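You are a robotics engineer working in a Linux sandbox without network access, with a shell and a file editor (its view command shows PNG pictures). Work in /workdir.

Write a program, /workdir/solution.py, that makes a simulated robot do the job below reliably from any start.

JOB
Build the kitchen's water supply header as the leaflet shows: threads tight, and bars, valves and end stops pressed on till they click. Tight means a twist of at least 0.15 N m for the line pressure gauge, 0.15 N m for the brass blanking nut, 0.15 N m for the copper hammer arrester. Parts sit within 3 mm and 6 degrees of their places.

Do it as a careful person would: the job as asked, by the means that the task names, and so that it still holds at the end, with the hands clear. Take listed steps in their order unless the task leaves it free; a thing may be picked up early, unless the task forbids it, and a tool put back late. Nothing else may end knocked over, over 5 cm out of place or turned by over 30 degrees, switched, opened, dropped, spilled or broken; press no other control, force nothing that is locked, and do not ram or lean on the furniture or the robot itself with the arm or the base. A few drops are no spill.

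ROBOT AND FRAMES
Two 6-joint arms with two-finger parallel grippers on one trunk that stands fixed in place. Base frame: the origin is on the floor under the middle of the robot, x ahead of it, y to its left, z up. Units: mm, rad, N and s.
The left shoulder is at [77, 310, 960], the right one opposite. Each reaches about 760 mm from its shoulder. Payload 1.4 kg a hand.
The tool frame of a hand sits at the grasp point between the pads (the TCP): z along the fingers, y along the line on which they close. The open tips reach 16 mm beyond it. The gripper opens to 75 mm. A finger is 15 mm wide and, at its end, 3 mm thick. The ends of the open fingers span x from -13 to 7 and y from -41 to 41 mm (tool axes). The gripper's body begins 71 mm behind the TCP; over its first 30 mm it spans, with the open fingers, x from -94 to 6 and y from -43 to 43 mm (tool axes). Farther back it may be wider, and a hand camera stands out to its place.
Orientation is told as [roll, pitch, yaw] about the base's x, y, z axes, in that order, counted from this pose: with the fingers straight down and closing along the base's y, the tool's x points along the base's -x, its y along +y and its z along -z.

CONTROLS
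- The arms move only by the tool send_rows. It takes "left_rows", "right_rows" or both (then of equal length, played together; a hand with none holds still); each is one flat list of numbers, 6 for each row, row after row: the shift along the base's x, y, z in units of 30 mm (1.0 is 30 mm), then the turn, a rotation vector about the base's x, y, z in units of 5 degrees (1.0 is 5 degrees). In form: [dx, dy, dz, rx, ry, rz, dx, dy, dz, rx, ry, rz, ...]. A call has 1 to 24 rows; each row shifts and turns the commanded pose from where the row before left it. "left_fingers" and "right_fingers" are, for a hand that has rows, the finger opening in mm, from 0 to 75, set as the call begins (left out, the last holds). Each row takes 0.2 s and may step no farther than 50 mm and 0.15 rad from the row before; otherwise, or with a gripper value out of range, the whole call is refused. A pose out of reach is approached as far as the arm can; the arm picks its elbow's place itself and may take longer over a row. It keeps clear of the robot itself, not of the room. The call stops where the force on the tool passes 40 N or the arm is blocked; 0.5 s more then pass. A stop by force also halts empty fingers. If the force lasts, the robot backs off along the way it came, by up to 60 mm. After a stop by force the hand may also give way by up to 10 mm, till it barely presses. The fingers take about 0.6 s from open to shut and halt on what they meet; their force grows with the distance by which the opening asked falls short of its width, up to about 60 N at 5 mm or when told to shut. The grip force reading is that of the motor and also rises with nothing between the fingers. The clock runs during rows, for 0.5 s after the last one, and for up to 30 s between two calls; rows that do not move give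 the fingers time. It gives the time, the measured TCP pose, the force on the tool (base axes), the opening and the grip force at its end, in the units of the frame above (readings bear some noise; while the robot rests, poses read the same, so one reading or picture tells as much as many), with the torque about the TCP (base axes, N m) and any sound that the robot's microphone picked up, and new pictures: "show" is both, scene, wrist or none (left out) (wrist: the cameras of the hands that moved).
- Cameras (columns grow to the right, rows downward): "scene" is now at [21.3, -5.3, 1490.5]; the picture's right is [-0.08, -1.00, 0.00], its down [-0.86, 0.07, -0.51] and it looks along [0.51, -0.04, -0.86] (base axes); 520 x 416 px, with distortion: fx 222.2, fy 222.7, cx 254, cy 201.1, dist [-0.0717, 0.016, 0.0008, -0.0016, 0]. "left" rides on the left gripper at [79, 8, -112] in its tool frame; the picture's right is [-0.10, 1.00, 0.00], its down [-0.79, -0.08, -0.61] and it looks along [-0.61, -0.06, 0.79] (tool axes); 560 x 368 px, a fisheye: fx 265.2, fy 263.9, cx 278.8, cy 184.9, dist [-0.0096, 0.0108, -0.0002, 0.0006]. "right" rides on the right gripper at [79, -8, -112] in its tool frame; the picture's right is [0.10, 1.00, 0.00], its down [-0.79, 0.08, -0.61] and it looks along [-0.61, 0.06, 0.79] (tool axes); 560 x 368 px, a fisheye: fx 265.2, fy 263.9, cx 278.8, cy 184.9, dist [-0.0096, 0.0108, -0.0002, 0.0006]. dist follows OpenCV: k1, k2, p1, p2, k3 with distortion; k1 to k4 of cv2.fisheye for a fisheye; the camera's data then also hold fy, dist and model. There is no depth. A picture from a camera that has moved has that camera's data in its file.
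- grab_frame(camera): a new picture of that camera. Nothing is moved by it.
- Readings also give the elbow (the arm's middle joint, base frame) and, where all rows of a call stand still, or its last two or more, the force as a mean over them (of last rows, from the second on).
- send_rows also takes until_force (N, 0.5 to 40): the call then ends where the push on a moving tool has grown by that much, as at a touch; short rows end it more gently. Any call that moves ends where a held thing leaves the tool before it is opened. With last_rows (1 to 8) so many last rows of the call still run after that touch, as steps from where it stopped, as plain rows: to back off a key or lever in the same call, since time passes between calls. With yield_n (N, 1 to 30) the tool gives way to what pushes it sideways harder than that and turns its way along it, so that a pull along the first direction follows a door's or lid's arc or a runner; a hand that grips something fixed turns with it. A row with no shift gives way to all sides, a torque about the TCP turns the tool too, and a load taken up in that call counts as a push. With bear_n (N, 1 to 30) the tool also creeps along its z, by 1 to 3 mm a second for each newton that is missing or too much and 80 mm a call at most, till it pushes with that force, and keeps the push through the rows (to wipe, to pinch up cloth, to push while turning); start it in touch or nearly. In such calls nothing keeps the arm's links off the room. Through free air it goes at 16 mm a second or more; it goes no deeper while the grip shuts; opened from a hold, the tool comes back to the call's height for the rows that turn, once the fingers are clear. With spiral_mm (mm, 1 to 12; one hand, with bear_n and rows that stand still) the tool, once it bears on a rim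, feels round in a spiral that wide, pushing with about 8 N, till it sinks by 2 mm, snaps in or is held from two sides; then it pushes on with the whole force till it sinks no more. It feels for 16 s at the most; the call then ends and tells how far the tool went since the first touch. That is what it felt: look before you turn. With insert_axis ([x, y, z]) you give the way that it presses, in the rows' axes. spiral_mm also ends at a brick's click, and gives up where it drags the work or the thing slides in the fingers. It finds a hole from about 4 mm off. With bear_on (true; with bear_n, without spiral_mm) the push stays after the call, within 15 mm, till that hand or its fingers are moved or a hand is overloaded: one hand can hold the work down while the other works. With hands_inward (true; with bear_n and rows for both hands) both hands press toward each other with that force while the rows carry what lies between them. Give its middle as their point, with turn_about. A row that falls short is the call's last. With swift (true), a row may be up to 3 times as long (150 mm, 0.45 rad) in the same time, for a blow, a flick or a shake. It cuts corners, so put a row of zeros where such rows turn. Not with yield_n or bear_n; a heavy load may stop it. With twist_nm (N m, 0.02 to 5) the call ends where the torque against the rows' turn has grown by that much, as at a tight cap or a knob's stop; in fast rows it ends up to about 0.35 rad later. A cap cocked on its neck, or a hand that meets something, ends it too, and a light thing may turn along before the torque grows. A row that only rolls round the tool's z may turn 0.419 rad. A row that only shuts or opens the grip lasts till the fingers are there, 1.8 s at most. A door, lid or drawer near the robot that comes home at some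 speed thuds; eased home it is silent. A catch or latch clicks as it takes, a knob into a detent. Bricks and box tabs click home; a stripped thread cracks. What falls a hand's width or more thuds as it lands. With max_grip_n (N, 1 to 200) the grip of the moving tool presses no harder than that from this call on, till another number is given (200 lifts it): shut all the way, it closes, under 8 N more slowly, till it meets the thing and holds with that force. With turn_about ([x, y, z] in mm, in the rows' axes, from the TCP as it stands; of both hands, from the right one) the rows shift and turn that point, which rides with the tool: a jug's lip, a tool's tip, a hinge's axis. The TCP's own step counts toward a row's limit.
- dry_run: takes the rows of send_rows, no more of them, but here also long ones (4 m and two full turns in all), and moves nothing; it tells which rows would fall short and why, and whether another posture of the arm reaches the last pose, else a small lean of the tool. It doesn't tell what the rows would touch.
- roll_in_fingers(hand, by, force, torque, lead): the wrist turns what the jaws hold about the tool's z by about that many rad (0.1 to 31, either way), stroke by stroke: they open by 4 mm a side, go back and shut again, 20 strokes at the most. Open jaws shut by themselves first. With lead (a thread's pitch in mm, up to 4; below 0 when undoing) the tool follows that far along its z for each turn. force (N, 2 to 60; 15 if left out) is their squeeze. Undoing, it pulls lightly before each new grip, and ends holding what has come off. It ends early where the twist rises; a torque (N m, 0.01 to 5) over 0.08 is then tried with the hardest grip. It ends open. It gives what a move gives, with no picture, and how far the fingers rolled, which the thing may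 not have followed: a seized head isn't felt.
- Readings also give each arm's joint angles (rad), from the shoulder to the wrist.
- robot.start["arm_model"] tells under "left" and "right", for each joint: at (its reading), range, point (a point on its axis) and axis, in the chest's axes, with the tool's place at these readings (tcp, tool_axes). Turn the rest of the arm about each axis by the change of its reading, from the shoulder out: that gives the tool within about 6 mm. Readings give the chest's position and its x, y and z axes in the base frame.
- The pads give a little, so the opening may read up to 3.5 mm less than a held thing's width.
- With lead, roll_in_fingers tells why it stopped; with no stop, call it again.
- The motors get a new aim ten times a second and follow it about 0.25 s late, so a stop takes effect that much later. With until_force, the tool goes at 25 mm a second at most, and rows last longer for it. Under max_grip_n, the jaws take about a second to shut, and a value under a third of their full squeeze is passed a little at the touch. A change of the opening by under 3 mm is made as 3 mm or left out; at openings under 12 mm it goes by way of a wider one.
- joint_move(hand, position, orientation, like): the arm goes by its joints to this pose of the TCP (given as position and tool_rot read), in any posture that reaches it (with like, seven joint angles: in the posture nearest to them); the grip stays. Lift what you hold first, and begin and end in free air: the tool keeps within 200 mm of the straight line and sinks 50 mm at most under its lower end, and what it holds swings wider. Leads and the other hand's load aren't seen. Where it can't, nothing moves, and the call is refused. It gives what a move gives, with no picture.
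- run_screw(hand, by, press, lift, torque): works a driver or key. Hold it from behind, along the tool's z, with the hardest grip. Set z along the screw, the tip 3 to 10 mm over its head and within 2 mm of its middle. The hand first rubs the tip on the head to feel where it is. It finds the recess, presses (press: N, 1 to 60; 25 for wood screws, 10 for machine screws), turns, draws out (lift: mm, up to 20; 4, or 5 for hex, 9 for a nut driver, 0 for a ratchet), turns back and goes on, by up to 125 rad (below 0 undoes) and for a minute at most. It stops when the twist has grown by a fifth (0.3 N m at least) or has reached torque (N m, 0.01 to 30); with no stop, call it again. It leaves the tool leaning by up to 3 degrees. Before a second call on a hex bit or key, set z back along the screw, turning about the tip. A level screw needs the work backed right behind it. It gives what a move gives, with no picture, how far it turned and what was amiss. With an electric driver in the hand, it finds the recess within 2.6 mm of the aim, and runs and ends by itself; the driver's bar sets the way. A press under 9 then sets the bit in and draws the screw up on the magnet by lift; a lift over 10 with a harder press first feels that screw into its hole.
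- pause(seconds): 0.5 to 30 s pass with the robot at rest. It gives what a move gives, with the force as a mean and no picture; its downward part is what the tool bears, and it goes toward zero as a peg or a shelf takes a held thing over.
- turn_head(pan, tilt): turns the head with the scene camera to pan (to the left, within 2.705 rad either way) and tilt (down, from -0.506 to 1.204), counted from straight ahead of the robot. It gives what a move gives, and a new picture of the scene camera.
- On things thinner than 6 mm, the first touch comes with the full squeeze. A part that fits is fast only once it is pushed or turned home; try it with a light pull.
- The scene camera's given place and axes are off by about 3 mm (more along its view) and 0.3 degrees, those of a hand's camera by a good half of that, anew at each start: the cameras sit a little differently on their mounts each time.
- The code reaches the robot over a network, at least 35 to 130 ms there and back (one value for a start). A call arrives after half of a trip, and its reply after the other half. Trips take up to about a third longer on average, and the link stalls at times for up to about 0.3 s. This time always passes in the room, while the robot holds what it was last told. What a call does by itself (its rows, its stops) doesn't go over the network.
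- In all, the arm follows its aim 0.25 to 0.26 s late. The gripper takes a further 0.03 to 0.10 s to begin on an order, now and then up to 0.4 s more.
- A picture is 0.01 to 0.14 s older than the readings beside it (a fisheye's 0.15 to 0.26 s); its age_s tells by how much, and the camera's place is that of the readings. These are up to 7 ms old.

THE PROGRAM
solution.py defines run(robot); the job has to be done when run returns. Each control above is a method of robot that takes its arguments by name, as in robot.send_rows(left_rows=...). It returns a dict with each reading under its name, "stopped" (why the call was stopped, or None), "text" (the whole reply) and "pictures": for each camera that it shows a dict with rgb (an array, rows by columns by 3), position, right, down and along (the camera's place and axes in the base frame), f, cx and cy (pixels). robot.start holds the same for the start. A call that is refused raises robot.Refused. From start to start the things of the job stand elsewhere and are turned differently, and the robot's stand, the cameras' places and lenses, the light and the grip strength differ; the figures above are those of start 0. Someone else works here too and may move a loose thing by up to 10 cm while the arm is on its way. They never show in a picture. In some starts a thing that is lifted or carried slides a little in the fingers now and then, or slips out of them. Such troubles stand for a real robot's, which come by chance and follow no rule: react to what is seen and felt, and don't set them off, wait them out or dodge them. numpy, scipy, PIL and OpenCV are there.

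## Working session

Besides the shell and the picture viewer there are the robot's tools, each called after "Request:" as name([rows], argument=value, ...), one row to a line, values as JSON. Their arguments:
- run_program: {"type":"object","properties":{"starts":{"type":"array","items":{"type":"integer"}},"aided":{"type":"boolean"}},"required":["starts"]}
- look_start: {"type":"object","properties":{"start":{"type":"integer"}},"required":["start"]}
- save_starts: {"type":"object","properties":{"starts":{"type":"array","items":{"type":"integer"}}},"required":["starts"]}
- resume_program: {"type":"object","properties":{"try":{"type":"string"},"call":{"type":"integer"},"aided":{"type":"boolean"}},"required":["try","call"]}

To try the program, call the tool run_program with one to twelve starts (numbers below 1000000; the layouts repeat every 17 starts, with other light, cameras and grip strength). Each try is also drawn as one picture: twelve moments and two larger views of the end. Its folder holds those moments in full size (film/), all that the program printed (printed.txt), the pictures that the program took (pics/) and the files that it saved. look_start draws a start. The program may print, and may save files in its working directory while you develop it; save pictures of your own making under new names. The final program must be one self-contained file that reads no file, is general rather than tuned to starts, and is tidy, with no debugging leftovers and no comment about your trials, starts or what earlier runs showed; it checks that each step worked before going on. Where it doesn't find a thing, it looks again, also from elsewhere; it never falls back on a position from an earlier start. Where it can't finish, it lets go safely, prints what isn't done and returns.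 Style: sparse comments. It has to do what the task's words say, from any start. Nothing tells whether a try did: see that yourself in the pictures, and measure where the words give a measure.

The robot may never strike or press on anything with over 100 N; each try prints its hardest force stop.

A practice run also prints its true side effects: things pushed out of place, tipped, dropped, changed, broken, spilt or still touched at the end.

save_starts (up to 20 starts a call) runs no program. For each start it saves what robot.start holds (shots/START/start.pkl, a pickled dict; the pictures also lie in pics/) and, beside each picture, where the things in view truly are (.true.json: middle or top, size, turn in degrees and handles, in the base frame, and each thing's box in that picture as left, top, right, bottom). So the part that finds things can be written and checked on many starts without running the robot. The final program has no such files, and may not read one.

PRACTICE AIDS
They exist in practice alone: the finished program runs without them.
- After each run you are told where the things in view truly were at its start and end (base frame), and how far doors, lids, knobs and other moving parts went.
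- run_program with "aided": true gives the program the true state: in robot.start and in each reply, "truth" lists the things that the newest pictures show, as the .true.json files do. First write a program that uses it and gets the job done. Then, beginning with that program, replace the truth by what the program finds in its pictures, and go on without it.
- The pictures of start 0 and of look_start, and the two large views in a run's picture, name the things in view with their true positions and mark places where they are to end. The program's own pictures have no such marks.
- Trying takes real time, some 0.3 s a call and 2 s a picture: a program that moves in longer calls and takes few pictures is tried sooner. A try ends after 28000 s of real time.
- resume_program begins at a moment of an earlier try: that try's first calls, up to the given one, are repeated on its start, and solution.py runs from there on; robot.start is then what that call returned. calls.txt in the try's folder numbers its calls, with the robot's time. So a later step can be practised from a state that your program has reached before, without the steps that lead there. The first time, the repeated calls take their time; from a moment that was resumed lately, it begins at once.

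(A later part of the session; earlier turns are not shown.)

Request:
run_program(starts=[518,519,520,521,522,523,524,526])

```text
start 518: the program ran to its end; ended at 1540 s after 950 calls; force stops 0; side effects: none; picture: runs/062_start518/film.png
truly, at the start (base frame, mm): red test pipe middle [407.0, -194.0, 787.0], turned -86.0 degrees; red test pipe middle [575.0, -181.0, 787.0], turned -86.0 degrees; blue test pipe middle [463.0, -190.0, 787.0], turned -86.0 degrees; blue test pipe middle [631.0, -177.0, 787.0], turned -86.0 degrees; blue test pipe middle [519.0, -186.0, 787.0], turned -86.0 degrees; red header bar middle [529.0, 425.0, 773.0], turned 0.0 degrees; red push-fit valve middle [413.0, -266.0, 779.0], turned 4.0 degrees; brass end stop middle [418.0, 283.0, 763.0], turned -90.0 degrees; red push-fit valve middle [580.0, -253.0, 779.0], turned 4.0 degrees; brass end stop middle [586.0, 283.0, 763.0], turned -90.0 degrees; blue header bar middle [528.0, -323.0, 773.0], turned 4.0 degrees; blue push-fit valve middle [468.0, -262.0, 779.0], turned 4.0 degrees; brass end stop middle [474.0, 283.0, 763.0], turned -90.0 degrees; blue push-fit valve middle [636.0, -249.0, 779.0], turned 4.0 degrees; brass end stop middle [642.0, 283.0, 763.0], turned -90.0 degrees; blue push-fit valve middle [524.0, -257.0, 779.0], turned 4.0 degrees
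truly, at the end (base frame, mm): red test pipe middle [639.0, 80.0, 868.0], turned -55.0 degrees; red test pipe middle [638.0, 140.0, 868.0], turned -50.0 degrees; blue test pipe middle [538.0, 79.0, 868.0], turned 9.0 degrees; blue test pipe middle [539.0, 140.0, 868.0], turned -82.0 degrees; blue test pipe middle [538.0, 20.0, 868.0], turned -99.0 degrees; red header bar middle [638.0, 61.0, 789.0], turned -90.0 degrees; red push-fit valve middle [632.0, 80.0, 823.0], turned -90.0 degrees; brass end stop middle [538.0, 20.0, 900.0], turned 171.0 degrees; red push-fit valve middle [632.0, 140.0, 823.0], turned -90.0 degrees; brass end stop middle [638.0, 80.0, 900.0], turned -141.0 degrees; blue header bar middle [538.0, 61.0, 789.0], turned -90.0 degrees; blue push-fit valve middle [532.0, 80.0, 823.0], turned -90.0 degrees; brass end stop middle [538.0, 79.0, 900.0], turned -169.0 degrees; blue push-fit valve middle [532.0, 140.0, 823.0], turned -90.0 degrees; brass end stop middle [539.0, 140.0, 900.0], turned -90.0 degrees; blue push-fit valve middle [532.0, 20.0, 823.0], turned -89.0 degrees
the nut is tight at 0.32 N m
the gauge is tight at 0.81 N m
the arrester is tight at 0.76 N m
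The header is built.

start 519: the program ran to its end; ended at 1515 s after 957 calls; force stops 0; side effects: none; picture: runs/062_start519/film.png
truly, at the start (base frame, mm): red test pipe middle [410.0, -193.0, 787.0], turned -95.0 degrees; red test pipe middle [577.0, -208.0, 787.0], turned -95.0 degrees; blue test pipe middle [466.0, -198.0, 787.0], turned -95.0 degrees; blue test pipe middle [633.0, -213.0, 787.0], turned -95.0 degrees; blue test pipe middle [521.0, -203.0, 787.0], turned -95.0 degrees; red header bar middle [522.0, 412.0, 773.0], turned -2.0 degrees; red push-fit valve middle [403.0, -264.0, 779.0], turned -5.0 degrees; brass end stop middle [407.0, 274.0, 763.0], turned -92.0 degrees; red push-fit valve middle [570.0, -280.0, 779.0], turned -5.0 degrees; brass end stop middle [575.0, 269.0, 763.0], turned -92.0 degrees; blue header bar middle [508.0, -340.0, 773.0], turned -5.0 degrees; blue push-fit valve middle [459.0, -270.0, 779.0], turned -5.0 degrees; brass end stop middle [463.0, 272.0, 763.0], turned -92.0 degrees; blue push-fit valve middle [626.0, -285.0, 779.0], turned -5.0 degrees; brass end stop middle [687.0, 263.0, 752.0], turned 94.0 degrees; blue push-fit valve middle [515.0, -275.0, 779.0], turned -5.0 degrees
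truly, at the end (base frame, mm): red test pipe middle [638.0, 80.0, 868.0], turned -64.0 degrees; red test pipe middle [638.0, 140.0, 868.0], turned -71.0 degrees; blue test pipe middle [538.0, 80.0, 868.0], turned -2.0 degrees; blue test pipe middle [538.0, 140.0, 868.0], turned -105.0 degrees; blue test pipe middle [538.0, 20.0, 868.0], turned -110.0 degrees; red header bar middle [638.0, 61.0, 789.0], turned -90.0 degrees; red push-fit valve middle [632.0, 80.0, 823.0], turned -91.0 degrees; brass end stop middle [538.0, 20.0, 900.0], turned -47.0 degrees; red push-fit valve middle [632.0, 140.0, 823.0], turned -91.0 degrees; brass end stop middle [638.0, 80.0, 900.0], turned -154.0 degrees; blue header bar middle [538.0, 61.0, 789.0], turned -90.0 degrees; blue push-fit valve middle [532.0, 20.0, 823.0], turned -88.0 degrees; brass end stop middle [538.0, 80.0, 900.0], turned -179.0 degrees; blue push-fit valve middle [532.0, 140.0, 823.0], turned -89.0 degrees; brass end stop middle [538.0, 140.0, 900.0], turned -165.0 degrees; blue push-fit valve middle [532.0, 80.0, 823.0], turned -89.0 degrees
the nut is tight at 0.47 N m
the gauge is tight at 0.87 N m
the arrester is tight at 0.37 N m
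The header is built.

start 520: the program ran to its end; ended at 1155 s after 644 calls; force stops 0; side effects: none; picture: runs/062_start520/film.png
truly, at the start (base frame, mm): red test pipe middle [370.0, -233.0, 787.0], turned -90.0 degrees; red test pipe middle [538.0, -233.0, 787.0], turned -90.0 degrees; blue test pipe middle [426.0, -233.0, 787.0], turned -90.0 degrees; blue test pipe middle [594.0, -233.0, 787.0], turned -90.0 degrees; blue test pipe middle [482.0, -233.0, 787.0], turned -90.0 degrees; red header bar middle [495.0, 431.0, 773.0], turned -7.0 degrees; red push-fit valve middle [370.0, -305.0, 779.0], turned 0.0 degrees; brass end stop middle [366.0, 304.0, 763.0], turned -97.0 degrees; red push-fit valve middle [538.0, -305.0, 779.0], turned 0.0 degrees; brass end stop middle [533.0, 283.0, 763.0], turned -97.0 degrees; blue header bar middle [481.0, -371.0, 773.0], turned 0.0 degrees; blue push-fit valve middle [426.0, -305.0, 779.0], turned 0.0 degrees; brass end stop middle [422.0, 297.0, 763.0], turned -97.0 degrees; blue push-fit valve middle [594.0, -305.0, 779.0], turned 0.0 degrees; brass end stop middle [589.0, 276.0, 763.0], turned -97.0 degrees; blue push-fit valve middle [482.0, -305.0, 779.0], turned 0.0 degrees
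truly, at the end (base frame, mm): red test pipe middle [370.0, -233.0, 787.0], turned -90.0 degrees; red test pipe middle [538.0, -233.0, 787.0], turned -90.0 degrees; blue test pipe middle [426.0, -233.0, 787.0], turned -90.0 degrees; blue test pipe middle [594.0, -233.0, 787.0], turned -90.0 degrees; blue test pipe middle [482.0, -233.0, 787.0], turned -90.0 degrees; red header bar middle [588.0, 61.0, 789.0], turned -90.0 degrees; red push-fit valve middle [582.0, 80.0, 823.0], turned -90.0 degrees; brass end stop middle [366.0, 303.0, 763.0], turned -100.0 degrees; red push-fit valve middle [582.0, 139.0, 824.0], turned -91.0 degrees; brass end stop middle [532.0, 275.0, 763.0], turned -99.0 degrees; blue header bar middle [488.0, 61.0, 789.0], turned -90.0 degrees; blue push-fit valve middle [482.0, 80.0, 823.0], turned -91.0 degrees; brass end stop middle [422.0, 293.0, 763.0], turned -100.0 degrees; blue push-fit valve middle [482.0, 140.0, 823.0], turned -90.0 degrees; brass end stop middle [579.0, 235.0, 752.0], turned 176.0 degrees; blue push-fit valve middle [482.0, 20.0, 823.0], turned -90.0 degrees
the nut is tight at 0.45 N m
the gauge is tight at 0.82 N m
stopped in row 24 (left hand): the held thing left the tool; the commanded pose is now the measured one
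the arrester isn't in the fingers
the arrester can't be taken where it was seen
the arrester can't be taken where it was seen
the arrester can't be taken where it was seen
the arrester at port 4 of the red bar won't go on
Not done: the arrester at port 4 of the red bar, the pipe at port 2 of the red bar, the pipe at port 1 of the red bar, the pipe at port 2 of the blue bar, the pipe at port 3 of the blue bar, the pipe at port 1 of the blue bar, the stop at port 2 of the red bar, the stop at port 1 of the red bar, the stop at port 2 of the blue bar, the stop at port 3 of the blue bar, the stop at port 1 of the blue bar

start 521: the program ran to its end; ended at 1961 s after 1220 calls; force stops 0; side effects: none; picture: runs/062_start521/film.png
truly, at the start (base frame, mm): red test pipe middle [399.0, -231.0, 787.0], turned -92.0 degrees; red test pipe middle [567.0, -236.0, 787.0], turned -92.0 degrees; blue test pipe middle [455.0, -232.0, 787.0], turned -92.0 degrees; blue test pipe middle [623.0, -237.0, 787.0], turned -92.0 degrees; blue test pipe middle [511.0, -234.0, 787.0], turned -92.0 degrees; red header bar middle [513.0, 422.0, 773.0], turned 0.0 degrees; red push-fit valve middle [397.0, -303.0, 779.0], turned -2.0 degrees; brass end stop middle [402.0, 280.0, 763.0], turned -90.0 degrees; red push-fit valve middle [565.0, -308.0, 779.0], turned -2.0 degrees; brass end stop middle [570.0, 280.0, 763.0], turned -90.0 degrees; blue header bar middle [506.0, -372.0, 773.0], turned -2.0 degrees; blue push-fit valve middle [453.0, -304.0, 779.0], turned -2.0 degrees; brass end stop middle [458.0, 280.0, 763.0], turned -90.0 degrees; blue push-fit valve middle [621.0, -309.0, 779.0], turned -2.0 degrees; brass end stop middle [626.0, 280.0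, 763.0], turned -90.0 degrees; blue push-fit valve middle [509.0, -306.0, 779.0], turned -2.0 degrees
truly, at the end (base frame, mm): red test pipe middle [638.0, 80.0, 868.0], turned -60.0 degrees; red test pipe middle [638.0, 140.0, 868.0], turned 7.0 degrees; blue test pipe middle [538.0, 79.0, 868.0], turned 3.0 degrees; blue test pipe middle [538.0, 140.0, 868.0], turned -79.0 degrees; blue test pipe middle [538.0, 19.0, 868.0], turned -30.0 degrees; red header bar middle [638.0, 61.0, 789.0], turned -90.0 degrees; red push-fit valve middle [632.0, 80.0, 823.0], turned -89.0 degrees; brass end stop middle [538.0, 19.0, 900.0], turned -61.0 degrees; red push-fit valve middle [632.0, 140.0, 823.0], turned -90.0 degrees; brass end stop middle [638.0, 80.0, 900.0], turned -68.0 degrees; blue header bar middle [538.0, 61.0, 789.0], turned -90.0 degrees; blue push-fit valve middle [532.0, 80.0, 823.0], turned -91.0 degrees; brass end stop middle [538.0, 79.0, 900.0], turned -51.0 degrees; blue push-fit valve middle [532.0, 140.0, 823.0], turned -90.0 degrees; brass end stop middle [538.0, 140.0, 900.0], turned -89.0 degrees; blue push-fit valve middle [532.0, 20.0, 823.0], turned -90.0 degrees
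stopped in row 7 (left hand): the held thing left the tool; the commanded pose is now the measured one
the nut isn't in the fingers
the nut can't be made out in the fingers
stopped in row 7 (left hand): the held thing left the tool; the commanded pose is now the measured one
the nut isn't in the fingers
the nut can't be found
the nut is tight at 0.25 N m
the gauge is tight at 0.68 N m
the arrester is tight at 0.40 N m
The header is built.

start 522: the program ran to its end; ended at 1652 s after 996 calls; force stops 0; side effects: none; picture: runs/062_start522/film.png
truly, at the start (base frame, mm): red test pipe middle [401.0, -225.0, 787.0], turned -87.0 degrees; red test pipe middle [569.0, -217.0, 787.0], turned -87.0 degrees; blue test pipe middle [457.0, -222.0, 787.0], turned -87.0 degrees; blue test pipe middle [624.0, -214.0, 787.0], turned -87.0 degrees; blue test pipe middle [513.0, -219.0, 787.0], turned -87.0 degrees; red header bar middle [514.0, 393.0, 773.0], turned 1.0 degrees; red push-fit valve middle [367.0, -293.0, 754.0], turned 177.0 degrees; brass end stop middle [407.0, 249.0, 763.0], turned -89.0 degrees; red push-fit valve middle [572.0, -288.0, 779.0], turned 3.0 degrees; brass end stop middle [575.0, 253.0, 763.0], turned -89.0 degrees; blue header bar middle [519.0, -357.0, 773.0], turned 3.0 degrees; blue push-fit valve middle [460.0, -294.0, 779.0], turned 3.0 degrees; brass end stop middle [463.0, 250.0, 763.0], turned -89.0 degrees; blue push-fit valve middle [647.0, -278.0, 763.0], turned -1.0 degrees; brass end stop middle [631.0, 254.0, 763.0], turned -89.0 degrees; blue push-fit valve middle [516.0, -291.0, 779.0], turned 3.0 degrees
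truly, at the end (base frame, mm): red test pipe middle [638.0, 30.0, 868.0], turned -60.0 degrees; red test pipe middle [639.0, 90.0, 868.0], turned -136.0 degrees; blue test pipe middle [538.0, 30.0, 868.0], turned -138.0 degrees; blue test pipe middle [538.0, 90.0, 868.0], turned -71.0 degrees; blue test pipe middle [538.0, -30.0, 868.0], turned -87.0 degrees; red header bar middle [638.0, 11.0, 789.0], turned -90.0 degrees; red push-fit valve middle [632.0, 90.0, 823.0], turned -90.0 degrees; brass end stop middle [538.0, -30.0, 900.0], turned -177.0 degrees; red push-fit valve middle [632.0, 30.0, 823.0], turned -89.0 degrees; brass end stop middle [638.0, 30.0, 900.0], turned -149.0 degrees; blue header bar middle [538.0, 11.0, 789.0], turned -90.0 degrees; blue push-fit valve middle [532.0, 30.0, 823.0], turned -90.0 degrees; brass end stop middle [538.0, 30.0, 900.0], turned -26.0 degrees; blue push-fit valve middle [532.0, 90.0, 823.0], turned -90.0 degrees; brass end stop middle [538.0, 90.0, 900.0], turned -101.0 degrees; blue push-fit valve middle [532.0, -30.0, 823.0], turned -90.0 degrees
the nut is tight at 0.50 N m
the gauge is tight at 0.95 N m
the red valve hasn't clicked
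the arrester is tight at 0.70 N m
The header is built.

start 523: the program ran to its end; ended at 1580 s after 915 calls; force stops 0; side effects: none; picture: runs/062_start523/film.png
truly, at the start (base frame, mm): red test pipe middle [369.0, -191.0, 787.0], turned -89.0 degrees; red test pipe middle [537.0, -189.0, 787.0], turned -89.0 degrees; blue test pipe middle [425.0, -190.0, 787.0], turned -89.0 degrees; blue test pipe middle [593.0, -188.0, 787.0], turned -89.0 degrees; blue test pipe middle [481.0, -190.0, 787.0], turned -89.0 degrees; red header bar middle [483.0, 411.0, 773.0], turned 6.0 degrees; red push-fit valve middle [369.0, -263.0, 779.0], turned 1.0 degrees; brass end stop middle [386.0, 259.0, 763.0], turned -84.0 degrees; red push-fit valve middle [537.0, -261.0, 779.0], turned 1.0 degrees; brass end stop middle [554.0, 275.0, 763.0], turned -84.0 degrees; blue header bar middle [481.0, -328.0, 773.0], turned 1.0 degrees; blue push-fit valve middle [425.0, -262.0, 779.0], turned 1.0 degrees; brass end stop middle [442.0, 264.0, 763.0], turned -84.0 degrees; blue push-fit valve middle [593.0, -260.0, 779.0], turned 1.0 degrees; brass end stop middle [609.0, 280.0, 763.0], turned -84.0 degrees; blue push-fit valve middle [481.0, -262.0, 779.0], turned 1.0 degrees
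truly, at the end (base frame, mm): red test pipe middle [588.0, 80.0, 868.0], turned -64.0 degrees; red test pipe middle [588.0, 139.0, 868.0], turned -140.0 degrees; blue test pipe middle [488.0, 80.0, 868.0], turned -8.0 degrees; blue test pipe middle [488.0, 140.0, 868.0], turned -94.0 degrees; blue test pipe middle [489.0, 20.0, 868.0], turned -9.0 degrees; red header bar middle [588.0, 61.0, 789.0], turned -90.0 degrees; red push-fit valve middle [582.0, 140.0, 823.0], turned -90.0 degrees; brass end stop middle [489.0, 20.0, 900.0], turned -178.0 degrees; red push-fit valve middle [582.0, 80.0, 823.0], turned -91.0 degrees; brass end stop middle [588.0, 80.0, 900.0], turned -109.0 degrees; blue header bar middle [488.0, 61.0, 789.0], turned -90.0 degrees; blue push-fit valve middle [482.0, 20.0, 823.0], turned -90.0 degrees; brass end stop middle [488.0, 80.0, 900.0], turned -38.0 degrees; blue push-fit valve middle [482.0, 140.0, 823.0], turned -91.0 degrees; brass end stop middle [623.0, 247.0, 752.0], turned -109.0 degrees; blue push-fit valve middle [482.0, 80.0, 823.0], turned -90.0 degrees
the nut is tight at 0.59 N m
the gauge is tight at 1.00 N m
the blue valve sits badly in the fingers
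the arrester is tight at 0.22 N m
stopped in row 5 (left hand): the held thing left the tool; the commanded pose is now the measured one
the stop isn't in the fingers
the stop can't be taken where it was seen
the stop can't be taken where it was seen
the stop can't be taken where it was seen
the stop at port 1 of the blue bar won't go on
Not done: the stop at port 1 of the blue bar

start 524: the program ran to its end; ended at 1716 s after 1065 calls; force stops 0; side effects: none; picture: runs/062_start524/film.png
truly, at the start (base frame, mm): red test pipe middle [412.0, -184.0, 787.0], turned -88.0 degrees; red test pipe middle [580.0, -179.0, 787.0], turned -88.0 degrees; blue test pipe middle [468.0, -183.0, 787.0], turned -88.0 degrees; blue test pipe middle [636.0, -177.0, 787.0], turned -88.0 degrees; blue test pipe middle [524.0, -181.0, 787.0], turned -88.0 degrees; red header bar middle [546.0, 444.0, 773.0], turned -2.0 degrees; red push-fit valve middle [369.0, -259.0, 755.0], turned -165.0 degrees; brass end stop middle [377.0, 310.0, 752.0], turned 84.0 degrees; red push-fit valve middle [582.0, -251.0, 779.0], turned 2.0 degrees; brass end stop middle [599.0, 300.0, 763.0], turned -92.0 degrees; blue header bar middle [528.0, -319.0, 773.0], turned 2.0 degrees; blue push-fit valve middle [470.0, -255.0, 779.0], turned 2.0 degrees; brass end stop middle [487.0, 304.0, 763.0], turned -92.0 degrees; blue push-fit valve middle [638.0, -249.0, 779.0], turned 2.0 degrees; brass end stop middle [655.0, 298.0, 763.0], turned -92.0 degrees; blue push-fit valve middle [526.0, -253.0, 779.0], turned 2.0 degrees
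truly, at the end (base frame, mm): red test pipe middle [638.0, 80.0, 868.0], turned -49.0 degrees; red test pipe middle [638.0, 140.0, 868.0], turned -71.0 degrees; blue test pipe middle [538.0, 80.0, 868.0], turned -5.0 degrees; blue test pipe middle [538.0, 140.0, 868.0], turned -75.0 degrees; blue test pipe middle [538.0, 20.0, 868.0], turned -44.0 degrees; red header bar middle [638.0, 61.0, 789.0], turned -90.0 degrees; red push-fit valve middle [632.0, 140.0, 823.0], turned -90.0 degrees; brass end stop middle [538.0, 140.0, 900.0], turned -163.0 degrees; red push-fit valve middle [632.0, 80.0, 823.0], turned -90.0 degrees; brass end stop middle [638.0, 80.0, 900.0], turned -129.0 degrees; blue header bar middle [538.0, 61.0, 789.0], turned -90.0 degrees; blue push-fit valve middle [532.0, 20.0, 823.0], turned -90.0 degrees; brass end stop middle [538.0, 80.0, 900.0], turned -66.0 degrees; blue push-fit valve middle [532.0, 140.0, 823.0], turned -89.0 degrees; brass end stop middle [538.0, 20.0, 900.0], turned -153.0 degrees; blue push-fit valve middle [532.0, 80.0, 823.0], turned -91.0 degrees
the nut is tight at 0.30 N m
the gauge is tight at 0.38 N m
the red valve hasn't clicked
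the red valve has to be taken another way
the arrester is tight at 0.28 N m
The header is built.

start 526: the program ran to its end; ended at 1441 s after 928 calls; force stops 0; side effects: none; picture: runs/062_start526/film.png
truly, at the start (base frame, mm): red test pipe middle [371.0, -258.0, 787.0], turned -97.0 degrees; red test pipe middle [538.0, -278.0, 787.0], turned -97.0 degrees; blue test pipe middle [426.0, -265.0, 787.0], turned -97.0 degrees; blue test pipe middle [593.0, -284.0, 787.0], turned -97.0 degrees; blue test pipe middle [482.0, -271.0, 787.0], turned -97.0 degrees; red header bar middle [479.0, 375.0, 773.0], turned 0.0 degrees; red push-fit valve middle [362.0, -330.0, 779.0], turned -7.0 degrees; brass end stop middle [368.0, 233.0, 763.0], turned -90.0 degrees; red push-fit valve middle [529.0, -349.0, 779.0], turned -7.0 degrees; brass end stop middle [536.0, 233.0, 763.0], turned -90.0 degrees; blue header bar middle [465.0, -408.0, 773.0], turned -7.0 degrees; blue push-fit valve middle [418.0, -336.0, 779.0], turned -7.0 degrees; brass end stop middle [424.0, 233.0, 763.0], turned -90.0 degrees; blue push-fit valve middle [585.0, -356.0, 779.0], turned -7.0 degrees; brass end stop middle [592.0, 233.0, 763.0], turned -90.0 degrees; blue push-fit valve middle [473.0, -343.0, 779.0], turned -7.0 degrees
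truly, at the end (base frame, mm): red test pipe middle [588.0, 30.0, 868.0], turned -61.0 degrees; red test pipe middle [589.0, 90.0, 868.0], turned -138.0 degrees; blue test pipe middle [488.0, 30.0, 868.0], turned -131.0 degrees; blue test pipe middle [488.0, 90.0, 868.0], turned -78.0 degrees; blue test pipe middle [488.0, -31.0, 868.0], turned -41.0 degrees; red header bar middle [588.0, 11.0, 789.0], turned -90.0 degrees; red push-fit valve middle [582.0, 90.0, 823.0], turned -90.0 degrees; brass end stop middle [488.0, -31.0, 900.0], turned 169.0 degrees; red push-fit valve middle [582.0, 30.0, 823.0], turned -91.0 degrees; brass end stop middle [588.0, 30.0, 900.0], turned 179.0 degrees; blue header bar middle [488.0, 11.0, 789.0], turned -90.0 degrees; blue push-fit valve middle [482.0, 30.0, 823.0], turned -91.0 degrees; brass end stop middle [488.0, 30.0, 900.0], turned -45.0 degrees; blue push-fit valve middle [482.0, 90.0, 823.0], turned -89.0 degrees; brass end stop middle [488.0, 90.0, 900.0], turned -131.0 degrees; blue push-fit valve middle [482.0, -30.0, 823.0], turned -90.0 degrees
the nut is tight at 0.36 N m
the gauge is tight at 0.83 N m
the arrester is tight at 0.40 N m
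The header is built.
```

```bash
cd /workdir; md5sum solution.py; wc -l src/*.py solution.py; ls runs | tail -12; ls runs/062_start520 runs/062_start520/pics | tail -30; cat runs/062_start520/printed.txt | tail -40
```

```text
2bc68d7d83dce2f808f7003d5826ed1c  solution.py
   208 src/a_base.py
   235 src/b_shapes.py
   354 src/c_world.py
   346 src/d_arm.py
   196 src/e_plan.py
   429 src/f_work.py
   323 src/g_find.py
   188 src/h_job.py
  2283 solution.py
  4562 total
058_start217
059_start217
060_start217
061_start217
062_start518
062_start519
062_start520
062_start521
062_start522
062_start523
062_start524
062_start526
669_left.json
669_left.png
672_left.json
672_left.png
674_left.json
674_left.png
676_left.json
676_left.png
678_left.json
678_left.png
680_left.json
680_left.png
682_scene.json
682_scene.png
684_left.json
684_left.png
686_left.json
686_left.png
688_left.json
688_left.png
690_left.json
690_left.png
692_left.json
692_left.png
694_left.json
694_left.png
696_left.json
696_left.png
698_left.json
698_left.png
the nut is tight at 0.45 N m
the gauge is tight at 0.82 N m
stopped in row 24 (left hand): the held thing left the tool; the commanded pose is now the measured one
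the arrester isn't in the fingers
the arrester can't be taken where it was seen
the arrester can't be taken where it was seen
the arrester can't be taken where it was seen
the arrester at port 4 of the red bar won't go on
Not done: the arrester at port 4 of the red bar, the pipe at port 2 of the red bar, the pipe at port 1 of the red bar, the pipe at port 2 of the blue bar, the pipe at port 3 of the blue bar, the pipe at port 1 of the blue bar, the stop at port 2 of the red bar, the stop at port 1 of the red bar, the stop at port 2 of the blue bar, the stop at port 3 of the blue bar, the stop at port 1 of the blue bar
```

```bash
cd /workdir; python3 dev/ends.py 062; cat dev/ends.py; cat runs/062_start523/printed.txt | tail -30
```

```text
import sys,glob,cv2,numpy as np
tiles=[]
for d in sorted(glob.glob('/workdir/runs/'+sys.argv[1]+'_start*')):
    im=cv2.imread(d+'/film.png')
    c=im[660:860,200:470]
    c=cv2.resize(c,None,fx=1.5,fy=1.5,interpolation=cv2.INTER_CUBIC)
    f=sorted(glob.glob(d+'/film/*.png'))[-1]
    im=cv2.imread(f);h,w=im.shape[:2]
    c=cv2.resize(im[int(h*.27):int(h*.62),int(w*.32):int(w*.68)],(420,326),interpolation=cv2.INTER_CUBIC)
    cv2.putText(c,d.split('/')[-1]+' '+f.split('/')[-1],(4,16),0,.5,(0,255,255),2);tiles.append(c)
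while len(tiles)%4:tiles.append(tiles[0]*0)
cv2.imwrite('/workdir/v/a.png',np.vstack([np.hstack(tiles[i:i+4]) for i in range(0,len(tiles),4)]))
the nut is tight at 0.59 N m
the gauge is tight at 1.00 N m
the blue valve sits badly in the fingers
the arrester is tight at 0.22 N m
stopped in row 5 (left hand): the held thing left the tool; the commanded pose is now the measured one
the stop isn't in the fingers
the stop can't be taken where it was seen
the stop can't be taken where it was seen
the stop can't be taken where it was seen
the stop at port 1 of the blue bar won't go on
Not done: the stop at port 1 of the blue bar
```

View /workdir/v/a.png

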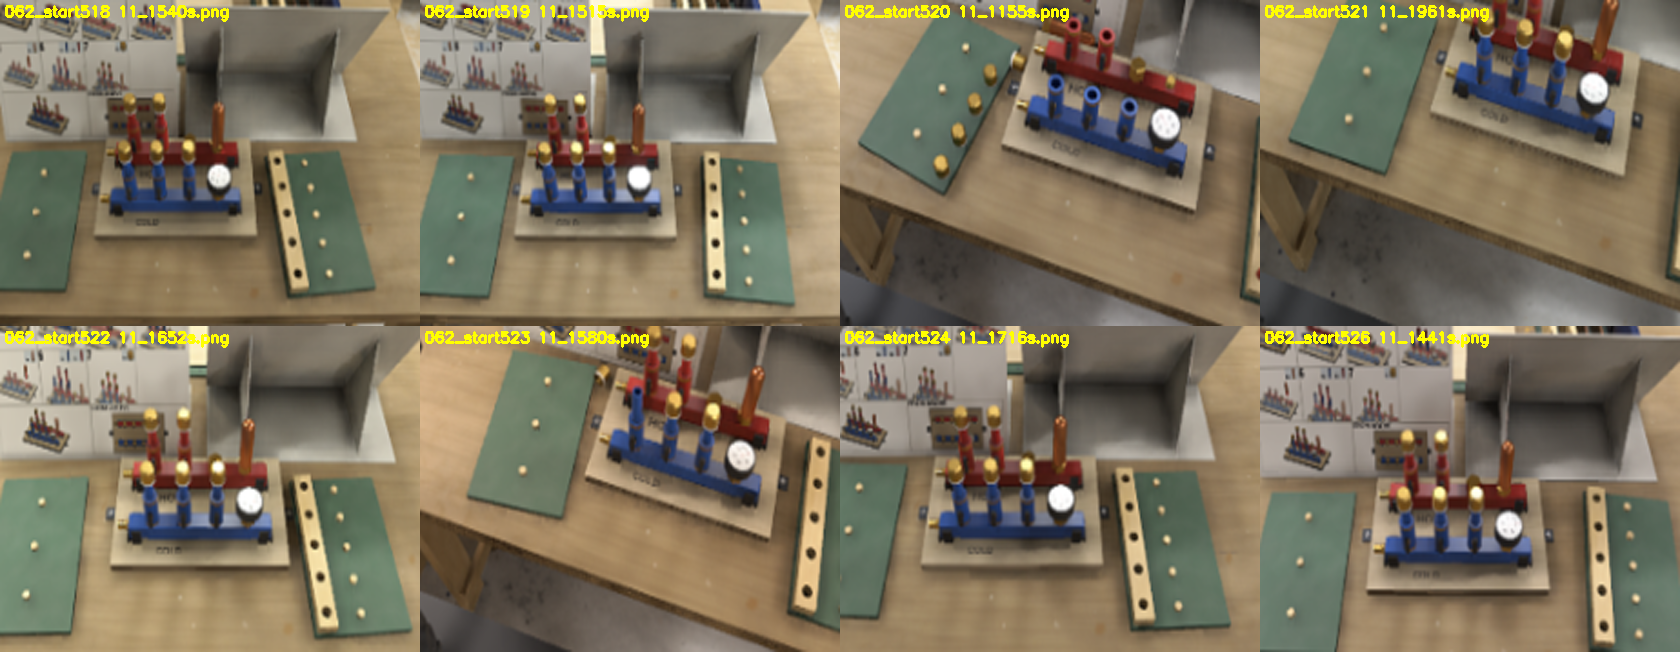

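```bash
cd /workdir; cat src/a_base.py src/b_shapes.py
```

```text
import copy
import itertools

import cv2
import numpy as np
from numpy.linalg import norm
from scipy.spatial import ConvexHull
from scipy.spatial.transform import Rotation

DEG = np.pi / 180
EX, EY, EZ = np.eye(3)
FINGERS_DOWN = np.diag([-1.0, 1.0, -1.0])


# ---------------------------------------------------------------- geometry

def unit(v):
    v = np.asarray(v, float)
    return v / (norm(v, axis=-1, keepdims=True) + 1e-12)


def cross(a, b):
    a, b = np.asarray(a, float), np.asarray(b, float)
    return a[..., [1, 2, 0]] * b[..., [2, 0, 1]] - a[..., [2, 0, 1]] * b[..., [1, 2, 0]]


def skew(v):
    return np.array([[0, -v[2], v[1]], [v[2], 0, -v[0]], [-v[1], v[0], 0.0]])


def rot(w):
    return cv2.Rodrigues(np.array(w, float))[0]


def rotvec(R):
    return Rotation.from_matrix(R).as_rotvec()


def pose(p=(0, 0, 0), R=None):
    T = np.eye(4)
    T[:3, 3] = p
    if R is not None:
        T[:3, :3] = R
    return T


def inverse(T):
    return pose(-T[:3, :3].T @ T[:3, 3], T[:3, :3].T)


def apply(T, points):
    return np.asarray(points, float) @ T[:3, :3].T + T[:3, 3]


def carried(poses, points):
    return points @ np.swapaxes(poses[..., :3, :3], -1, -2) + poses[..., None, :3, 3]


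def nudged(T, step):
    return pose(T[:3, 3] + step[:3], rot(step[3:]) @ T[:3, :3])


def shifted(T, shift):
    return pose(T[:3, 3] + shift, T[:3, :3])


def difference(A, B):
    return np.r_[A[:3, 3] - B[:3, 3], rotvec(A[:3, :3] @ B[:3, :3].T)]


def lever(arm):
    """Carries a small shift and turn over to a point that lies `arm` away."""
    M = np.eye(6)
    M[:3, 3:] = -skew(arm)
    return M


def both(R):
    return np.kron(np.eye(2), R)


def upright(p, yaw=0.0):
    return pose(p, rot(EZ * yaw))


def heading(v):
    return np.arctan2(v[1], v[0])


def wrap(angle, period=2 * np.pi):
    return (angle + period / 2) % period - period / 2


def angle_between(a, b):
    return np.arctan2(norm(cross(a, b)), np.dot(a, b))


def turn_onto(a, b):
    return rot(unit(cross(a, b)) * angle_between(a, b))


def tool_pose(p, yaw, tilt):
    return pose(p, rot(EZ * yaw) @ rot(-EY * tilt) @ FINGERS_DOWN)


def nearest_rotation(M):
    u, _, v = np.linalg.svd(np.array(M, float))
    return u @ v


class Lens:
    def __init__(self, picture):
        self.f = np.array([picture["f"], picture.get("fy", picture["f"])])
        self.c = np.array([picture["cx"], picture["cy"]])
        self.k = np.r_[picture.get("dist", []), np.zeros(5)]
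        self.fisheye = picture.get("model") == "fisheye"

    def project(self, X):
        k = self.k
        if self.fisheye:
            r = np.hypot(X[..., 0], X[..., 1]) + 1e-9
            t = np.arctan2(r, X[..., 2])
            s = t * t
            t = t * (1 + s * (k[0] + s * (k[1] + s * (k[2] + s * k[3]))))
            return X[..., :2] * (t / r)[..., None] * self.f + self.c
        z = np.maximum(X[..., 2], 1e-3)
        x, y = np.clip(X[..., 0] / z, -2, 2), np.clip(X[..., 1] / z, -2, 2)
        s = x * x + y * y
        g = 1 + s * (k[0] + s * (k[1] + s * k[4]))
        return np.stack([x * g + 2 * k[2] * x * y + k[3] * (s + 2 * x * x),
                         y * g + 2 * k[3] * x * y + k[2] * (s + 2 * y * y)], -1) * self.f + self.c

    def rays(self, uv):
        m = (uv - self.c) / self.f
        for _ in range(8):
            if self.fisheye:
                t = norm(m, axis=-1, keepdims=True) + 1e-9
                X = np.concatenate([m * np.sin(t) / t, np.cos(t)], -1)
            else:
                X = np.concatenate([m, np.ones_like(m[..., :1])], -1)
            m = m + (uv - self.project(X)) / self.f
        return unit(X)

    def slopes(self, X):
        return np.stack([self.project(X + 0.05 * e) - self.project(X - 0.05 * e) for e in np.eye(3)], -1) * 10


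def camera_pose(picture):
    axes = np.array([picture["right"], picture["down"], picture["along"]], float).T
    return pose(picture["position"], nearest_rotation(axes))


class Chain:
    """Kinematics of one arm: a swivel, three parallel hinges, the wrist's yaw and its roll."""

    JOINTS = [0, 1, 3, 4, 5, 6]
    SQUARE = np.array([0, 90, 90, 0, 90, 0]) * DEG
    LINK_WEIGHTS = np.array([11.8, 9.8, 3.9, 3.9, 6.9])

    def __init__(self, start, side):
        model = start["arm_model"][side]
        chest = np.array(start["chest position"], float)
        self.zero = self.start_q = np.array(model["at"])[self.JOINTS]
        self.low, self.high = np.array(model["range"])[self.JOINTS].T
        self.points = np.array(model["point"])[self.JOINTS] + chest
        self.axes = unit(np.array(model["axis"])[self.JOINTS])
        self.tool = self.start_tool = pose(model["tcp"] + chest, nearest_rotation(np.array(model["tool_axes"]).T))
        tool, J, p = self.forward(self.SQUARE)
        p[:, 1], p[5, 0] = p[0, 1], p[3, 0]
        self.zero, self.points, self.axes = self.SQUARE, p, np.round(J[3:].T)
        self.tool = pose([tool[0, 3], p[0, 1], tool[2, 3]], FINGERS_DOWN)

    def forward(self, q):
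        """The tool's pose, its slopes against the joints and the joints' places, for one set of angles or many."""
        angles, K = (q - self.zero)[..., None, None], cross(np.eye(3), self.axes[:, None])
        M = np.zeros(q.shape + (4, 4)) + np.eye(4)
        M[..., :3, :3] += np.sin(angles) * K + (1 - np.cos(angles)) * (K @ K)
        M[..., :3, 3] = self.points - (M[..., :3, :3] @ self.points[..., None])[..., 0]
        for i in range(1, 6):
            M[..., i, :, :] = M[..., i - 1, :, :] @ M[..., i, :, :]
        points = (M[..., :3, :3] @ self.points[..., None])[..., 0] + M[..., :3, 3]
        axes = (M[..., :3, :3] @ self.axes[..., None])[..., 0]
        T = M[..., 5, :, :] @ self.tool
        return T, np.swapaxes(np.concatenate([cross(axes, T[..., None, :3, 3] - points), axes], -1), -1, -2), points

    def gravity(self, q):
        T, J, p = self.forward(q)
        centres = np.vstack([(p[1:4] + p[2:5]) / 2, p[5], apply(T, [-35, 0, -95])])
        moments = cross(centres[None] - p[:, None], -EZ) * self.LINK_WEIGHTS[None, :, None] / 1000
        return np.triu(np.einsum("ijk,ki->ij", moments, J[3:]), -1).sum(1)

    def solve(self, T):
        """Joint angles for one tool pose or many; the elbow is straight where a pose is too far off."""
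        p = self.points
        R = T[..., :3, :3] @ FINGERS_DOWN
        wrist = T[..., :3, 3] + R @ ([p[3, 0], p[3, 1], p[4, 2]] - self.tool[:3, 3]) - p[0]
        swivel = np.arctan2(wrist[..., 1], wrist[..., 0])
        c, s = np.cos(swivel)[..., None], np.sin(swivel)[..., None]
        ahead, aside = c * R[..., 0, :] + s * R[..., 1, :], c * R[..., 1, :] - s * R[..., 0, :]
        pitch = np.arctan2(ahead[..., 2], R[..., 2, 2])
        shoulder, upper, fore, neck = (p[i, 0] - p[j, 0] - 1j * (p[i, 2] - p[j, 2]) for i, j in ((1, 0), (2, 1), (3, 2), (4, 3)))
        span = norm(wrist[..., :2], axis=-1) - 1j * wrist[..., 2] - shoulder - 1j * neck.imag * np.exp(1j * pitch)
        elbow = np.arccos(np.clip((abs(span) ** 2 - abs(upper) ** 2 - abs(fore) ** 2) / (2 * abs(upper * fore)), -1, 1))
        second = elbow - np.angle(fore / upper)
        first = np.angle(span / (upper + fore * np.exp(1j * second)))
        turns = [swivel, first, second, wrap(pitch - first - second),
                 -np.arcsin(np.clip(aside[..., 2], -1, 1)), np.arctan2(aside[..., 0], aside[..., 1])]
        return self.SQUARE + np.stack(turns, -1) * self.axes.sum(1)
# ---------------------------------------------------------------- shapes of the things

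ROW = 50
BENCH_HEIGHT, BODY_HEIGHT = 740, 885
PORTS = (-90, -30, 30, 90)
FITTINGS = {"red": ("valve", "valve", "nut", "arrester"), "blue": ("valve", "valve", "valve", "gauge")}
PAINTS = {
    "red": (165, 42, 38), "blue": (42, 76, 160), "green": (62, 80, 62), "wood": (175, 148, 112),
    "black": (36, 35, 36), "brass": (160, 115, 42), "copper": (150, 75, 35), "white": (205, 203, 200),
    "red bore": (70, 14, 12), "blue bore": (14, 26, 70), "grey": (130, 130, 125), "bench": (155, 122, 85),
    "brass bore": (80, 55, 22),
}
PAINT = {name: i for i, name in enumerate(PAINTS)}
METAL = np.isin(list(PAINTS), ["brass", "copper", "grey", "brass bore"])
ALONG_X = pose(R=rot(EY * np.pi / 2))
RING = np.array([rot(EZ * i * np.pi / 10)[:, 0] for i in range(20)])
CLUSTER = np.vstack([np.zeros(3), RING[::5]])


def colour_features(rgb):
    r, g, b = np.moveaxis(np.log(np.asarray(rgb, np.float32) + 14), -1, 0)
    return np.stack([r - g, b - g, 0.15 * (r + g + b)], -1)


TINTS = colour_features(list(PAINTS.values()))


class Shape:
    """Convex solids, with points on their edges and on the axes of their round faces."""

    def __init__(self):
        self.solids, self.edges, self.barrels, self.parts, self.balls, self.marks, self.skin = [], [], [], [], [], [], []

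    def solid(self, corners, paint):
        planes = ConvexHull(corners).equations
        planes = planes[np.unique(np.round(planes, 3), axis=0, return_index=True)[1]]
        middle = (corners.min(0) + corners.max(0)) / 2
        self.solids.append((planes, PAINT[paint], middle, norm(corners - middle, axis=1).max()))
        self.parts.append(corners)

    def line(self, a, b, spacing=3.0):
        a, b = np.array(a, float), np.array(b, float)
        length = norm(b - a)
        if length > 3.5:
            count = int(np.clip(length / spacing - 0.2, 1, 24))
            self.edges += [np.r_[a + (b - a) * (i + 1) / (count + 1), unit(b - a)] for i in range(count)]

    def prism(self, outline, z0, z1, paint, inset=1.0):
        low, high = (np.c_[outline * k, np.full(len(outline), z)] for k, z in ((1, z0), (inset, z1)))
        self.solid(np.vstack([low, high]), paint)
        for i in range(len(outline)):
            self.line(high[i - 1], high[i])
            self.line(low[i], high[i])
            if z1 - z0 > 3:
                self.line(low[i - 1], low[i])

    def box(self, x, y, z, paint):
        self.prism(np.array([[x[0], y[0]], [x[1], y[0]], [x[1], y[1]], [x[0], y[1]]], float), *z, paint)

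    def hexagon(self, flats, z0, z1, paint, inset=1.0):
        a = (np.arange(6) + 0.5) * np.pi / 3
        self.prism(np.c_[np.cos(a), np.sin(a)] * flats / np.sqrt(3), z0, z1, paint, inset)

    def lathe(self, profile, paint, frame=np.eye(4), rims=None):
        self.solid(apply(frame, np.vstack([RING * r + EZ * z for z, r in profile])), paint)
        heights, radii = np.transpose(profile)
        self.skin += [apply(frame, RING[::2] * np.interp(z, heights, radii) + EZ * z) for z in np.arange(heights[0] + 17.5, heights[-1], 17.5)]
        for i in range(len(profile)) if rims is None else rims:
            z, r = profile[i]
            self.edges += list(np.c_[apply(frame, RING * r + EZ * z), cross(EZ, RING) @ frame[:3, :3].T])
        for (z0, r0), (z1, r1) in zip(profile, profile[1:]):
            if r0 == r1 and z1 - z0 > 3:
                count = int(np.clip((z1 - z0) / 3 - 0.2, 1, 20))
                self.barrels += [np.r_[apply(frame, EZ * z), frame[:3, 2], r0]
                                 for z in np.linspace(z0, z1, count + 2)[1:-1]]

    def mark(self, paints, points):
        """Points at which a picture from above shows one of these paints."""
        self.marks += [([PAINT[paint] for paint in paints.split()], point) for point in points]

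    def done(self):
        self.edges, self.barrels = np.reshape(self.edges, (-1, 6)), np.reshape(self.barrels, (-1, 7))
        self.corners = np.vstack(self.parts)
        self.skin = np.vstack([self.edges[np.unique(np.round(self.edges[:, :3] / 6), axis=0, return_index=True)[1], :3], *self.skin])
        self.middle = (self.corners.min(0) + self.corners.max(0)) / 2
        self.reach = norm(self.corners - self.middle, axis=1).max()
        return self

    def outline(self, eye):
        centre, axis, radius = self.barrels[:, :3], self.barrels[:, 3:6], self.barrels[:, 6:]
        toward = eye - centre
        toward -= axis * (toward * axis).sum(1, keepdims=True)
        sine = np.minimum(radius / (norm(toward, axis=1, keepdims=True) + 1e-9), 1)
        front, side = unit(toward) * sine * radius, cross(axis, unit(toward)) * np.sqrt(1 - sine ** 2) * radius
        edges = [self.edges, np.c_[centre + front + side, axis], np.c_[centre + front - side, axis]]
        for centre, radius in self.balls:
            sine, facing = min(radius / norm(eye - centre), 1), turn_onto(EZ, eye - centre)
            rim = (RING * np.sqrt(1 - sine ** 2) + EZ * sine) * radius
            edges.append(np.c_[centre + rim @ facing.T, cross(EZ, RING) @ facing.T])
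        edges = np.vstack(edges)
        return edges[:, :3], edges[:, 3:]

    def cast(self, eye, rays):
        depth, paint = np.full(len(rays), np.inf), np.full(len(rays), -1)
        for planes, colour, middle, reach in self.solids:
            toward = middle - eye
            near = np.flatnonzero(rays @ toward > np.sqrt(max(toward @ toward - reach ** 2, 0)) - 1e-6
                                  if toward @ toward > reach ** 2 else np.ones(len(rays)))
            if len(near):
                closing = rays[near] @ planes[:, :3].T
                t = -(planes[:, :3] @ eye + planes[:, 3]) / np.where(closing == 0, 1e-12, closing)
                enter, leave = np.where(closing < 0, t, 0).max(1), np.where(closing >= 0, t, np.inf).min(1)
                hit = (enter < leave) & (enter < depth[near])
                depth[near[hit]], paint[near[hit]] = enter[hit], colour
        return depth, paint

    def distance(self, points):
        return np.min([(points @ planes[:, :3].T + planes[:, 3]).max(-1) for planes, *_ in self.solids], 0)


def board_shape():
    s = Shape()
    s.box((-104.2, 104.2), (-170.2, 170.2), (-16, 0), "wood")
    for x, paint in ((ROW, "red"), (-ROW, "blue")):
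        s.box((x - 9.8, x + 9.8), (-100, 100), (0, 0.2), paint)
        s.mark(paint, [(x, y, 0) for y in (0, -92, -45, 45, 92)])
        for end in (1, -1):
            for wall in (1, -1):
                s.box((x + wall * 14.8, x + wall * 18.9), (end * 112.6, end * 130), (0, 29.5), "black")
            s.box((x - 14.8, x + 14.8), (end * 112.6, end * 136.8), (0, 7.1), "black")
            s.box((x - 18.2, x + 18.2), (end * 136.8, end * 139.5), (0, 12.1), "black")
    return s.done()


def bar_shape(paint):
    s = Shape()
    s.box((-134.7, 134.7), (-13.4, 13.4), (0, 27.7), paint)
    s.lathe([(-156.5, 7.1), (-134.7, 7.1)], "brass", shifted(ALONG_X, EZ * 13.9))
    for x, fitting in zip(PORTS, FITTINGS[paint]):
        if fitting == "valve":
            s.lathe([(27.7, 7.8), (44.1, 7.8), (45.6, 6.3)], "copper", pose(EX * x), rims=(0, 2))
        else:
            s.lathe([(27.7, 7.5), (39.2, 7.5)], "brass", pose(EX * x))
    s.mark(paint, [(x, 0, 20) for x in (0, -120, -60, 60, 120)])
    s.mark("brass", [(-146, 0, 14)])
    return s.done()


def valve_shape(paint):
    s = Shape()
    s.lathe([(0, 13), (58, 13)], paint)
    s.lathe([(1.5, 13.1), (6, 13.1)], "brass", rims=(1,))
    s.lathe([(52, 13.1), (56.5, 13.1)], "brass", rims=(0,))
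    s.lathe([(-0.1, 7.8), (0, 7.8)], paint + " bore", rims=(0,))
    s.lathe([(58, 7.8), (58.1, 7.8)], paint + " bore", rims=(1,))
    s.lathe([(12, 3.5), (18.4, 3.5)], "brass", shifted(ALONG_X, EZ * 29), rims=())
    s.box((18.4, 25), (-3.3, 3.3), (13.8, 44.3), "black")
    s.mark(paint, [(0, y, z) for y in (0, -7, 7) for z in (29, 13, 45)])
    return s.done()


def pipe_shape(paint):
    s = Shape()
    s.lathe([(0, 7.7), (75, 7.7)], paint)
    s.lathe([(22, 7.8), (24.3, 7.8)], "black")
    s.lathe([(-0.1, 5.5), (0, 5.5)], paint + " bore", rims=(0,))
    s.lathe([(75, 5.5), (75.1, 5.5)], paint + " bore", rims=(1,))
    s.mark(paint, [(0, 0, z) for z in (37, 10, 52, 67)])
    return s.done()


def stop_shape():
    s = Shape()
    s.lathe([(0, 12.25), (3.9, 12.25)], "grey", rims=(0,))
    s.lathe([(3.9, 12.3), (22.8, 12.3), (26, 9.5)], "brass")
    s.lathe([(-0.1, 7.7), (0, 7.7)], "brass bore", rims=(0,))
    s.mark("brass", CLUSTER * 7 + EZ * 15)
    return s.done()


def nut_shape():
    s = Shape()
    s.hexagon(25.15, 0, 21, "brass")
    s.hexagon(25.15, 21, 22.9, "brass", inset=0.87)
    s.lathe([(-0.1, 7.7), (0, 7.7)], "brass bore", rims=(0,))
    s.mark("brass", CLUSTER * 7 + EZ * 13)
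    return s.done()


def gauge_shape():
    s = Shape()
    s.hexagon(25.1, 0, 14.1, "brass")
    s.lathe([(14.1, 6.8), (27.4, 6.8)], "brass", rims=())
    s.lathe([(27.4, 24.65), (48.1, 24.65)], "black")
    s.lathe([(48.1, 22.25), (48.3, 22.25)], "white", rims=(1,))
    s.mark("white black", CLUSTER * 14 + EZ * 40)
    s.mark("brass white", [(0, 0, 7)])
    return s.done()


def arrester_shape():
    s = Shape()
    s.hexagon(25.1, 0, 14.75, "brass")
    dome = [(91.5 + 12.33 * np.sin(a), 12.33 * np.cos(a)) for a in np.radians([0, 25, 50, 75])]
    s.lathe([(14.75, 12.33)] + dome, "copper", rims=(0,))
    s.balls.append((EZ * 91.5, 12.33))
    s.mark("copper", [(0, 0, z) for z in (52, 30, 72, 92)])
    return s.done()


def tray_shape(racked):
    s = Shape()
    s.box((-140, 140), (-90, 90), (-9.2, 0), "green")
    if racked:
        s.box((-134.8, 134.8), (51.2, 84.8), (0, 19), "wood")
    for x in np.linspace(-112, 112, 5) if racked else (-84, 0, 84):
        s.lathe([(0, 6.1), (9.4, 6.1)], "wood", pose([x, 2 if racked else -2, 0]), rims=(1,))
    s.mark("green", itertools.product((-28, -130, -84, 28, 84, 130), (30, -30, -45), [0]))
    return s.done()


SHAPES = dict(bar=bar_shape, valve=valve_shape, pipe=pipe_shape, stop=stop_shape, nut=nut_shape,
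              gauge=gauge_shape, arrester=arrester_shape)


def hand_shape(gap):
    """The hand with some room to spare, for what it hides in a picture."""
    s = Shape()
    for side in (1, -1):
        y = gap / 2
        tip = [[x, y + t, 18] for x in (8.5, -6) for t in (-0.8, 3.5)]
        root = [[x, y + t, z] for x in (10, -80) for t in (-0.8, 30) for z in (-50, -72)]
        s.solid(np.array(tip + root) * [1, side, 1], "black")
    s.solid(np.array(list(itertools.product((12, -94), (-50, 50), (-62, -160)))), "black")
    return s.done()
```

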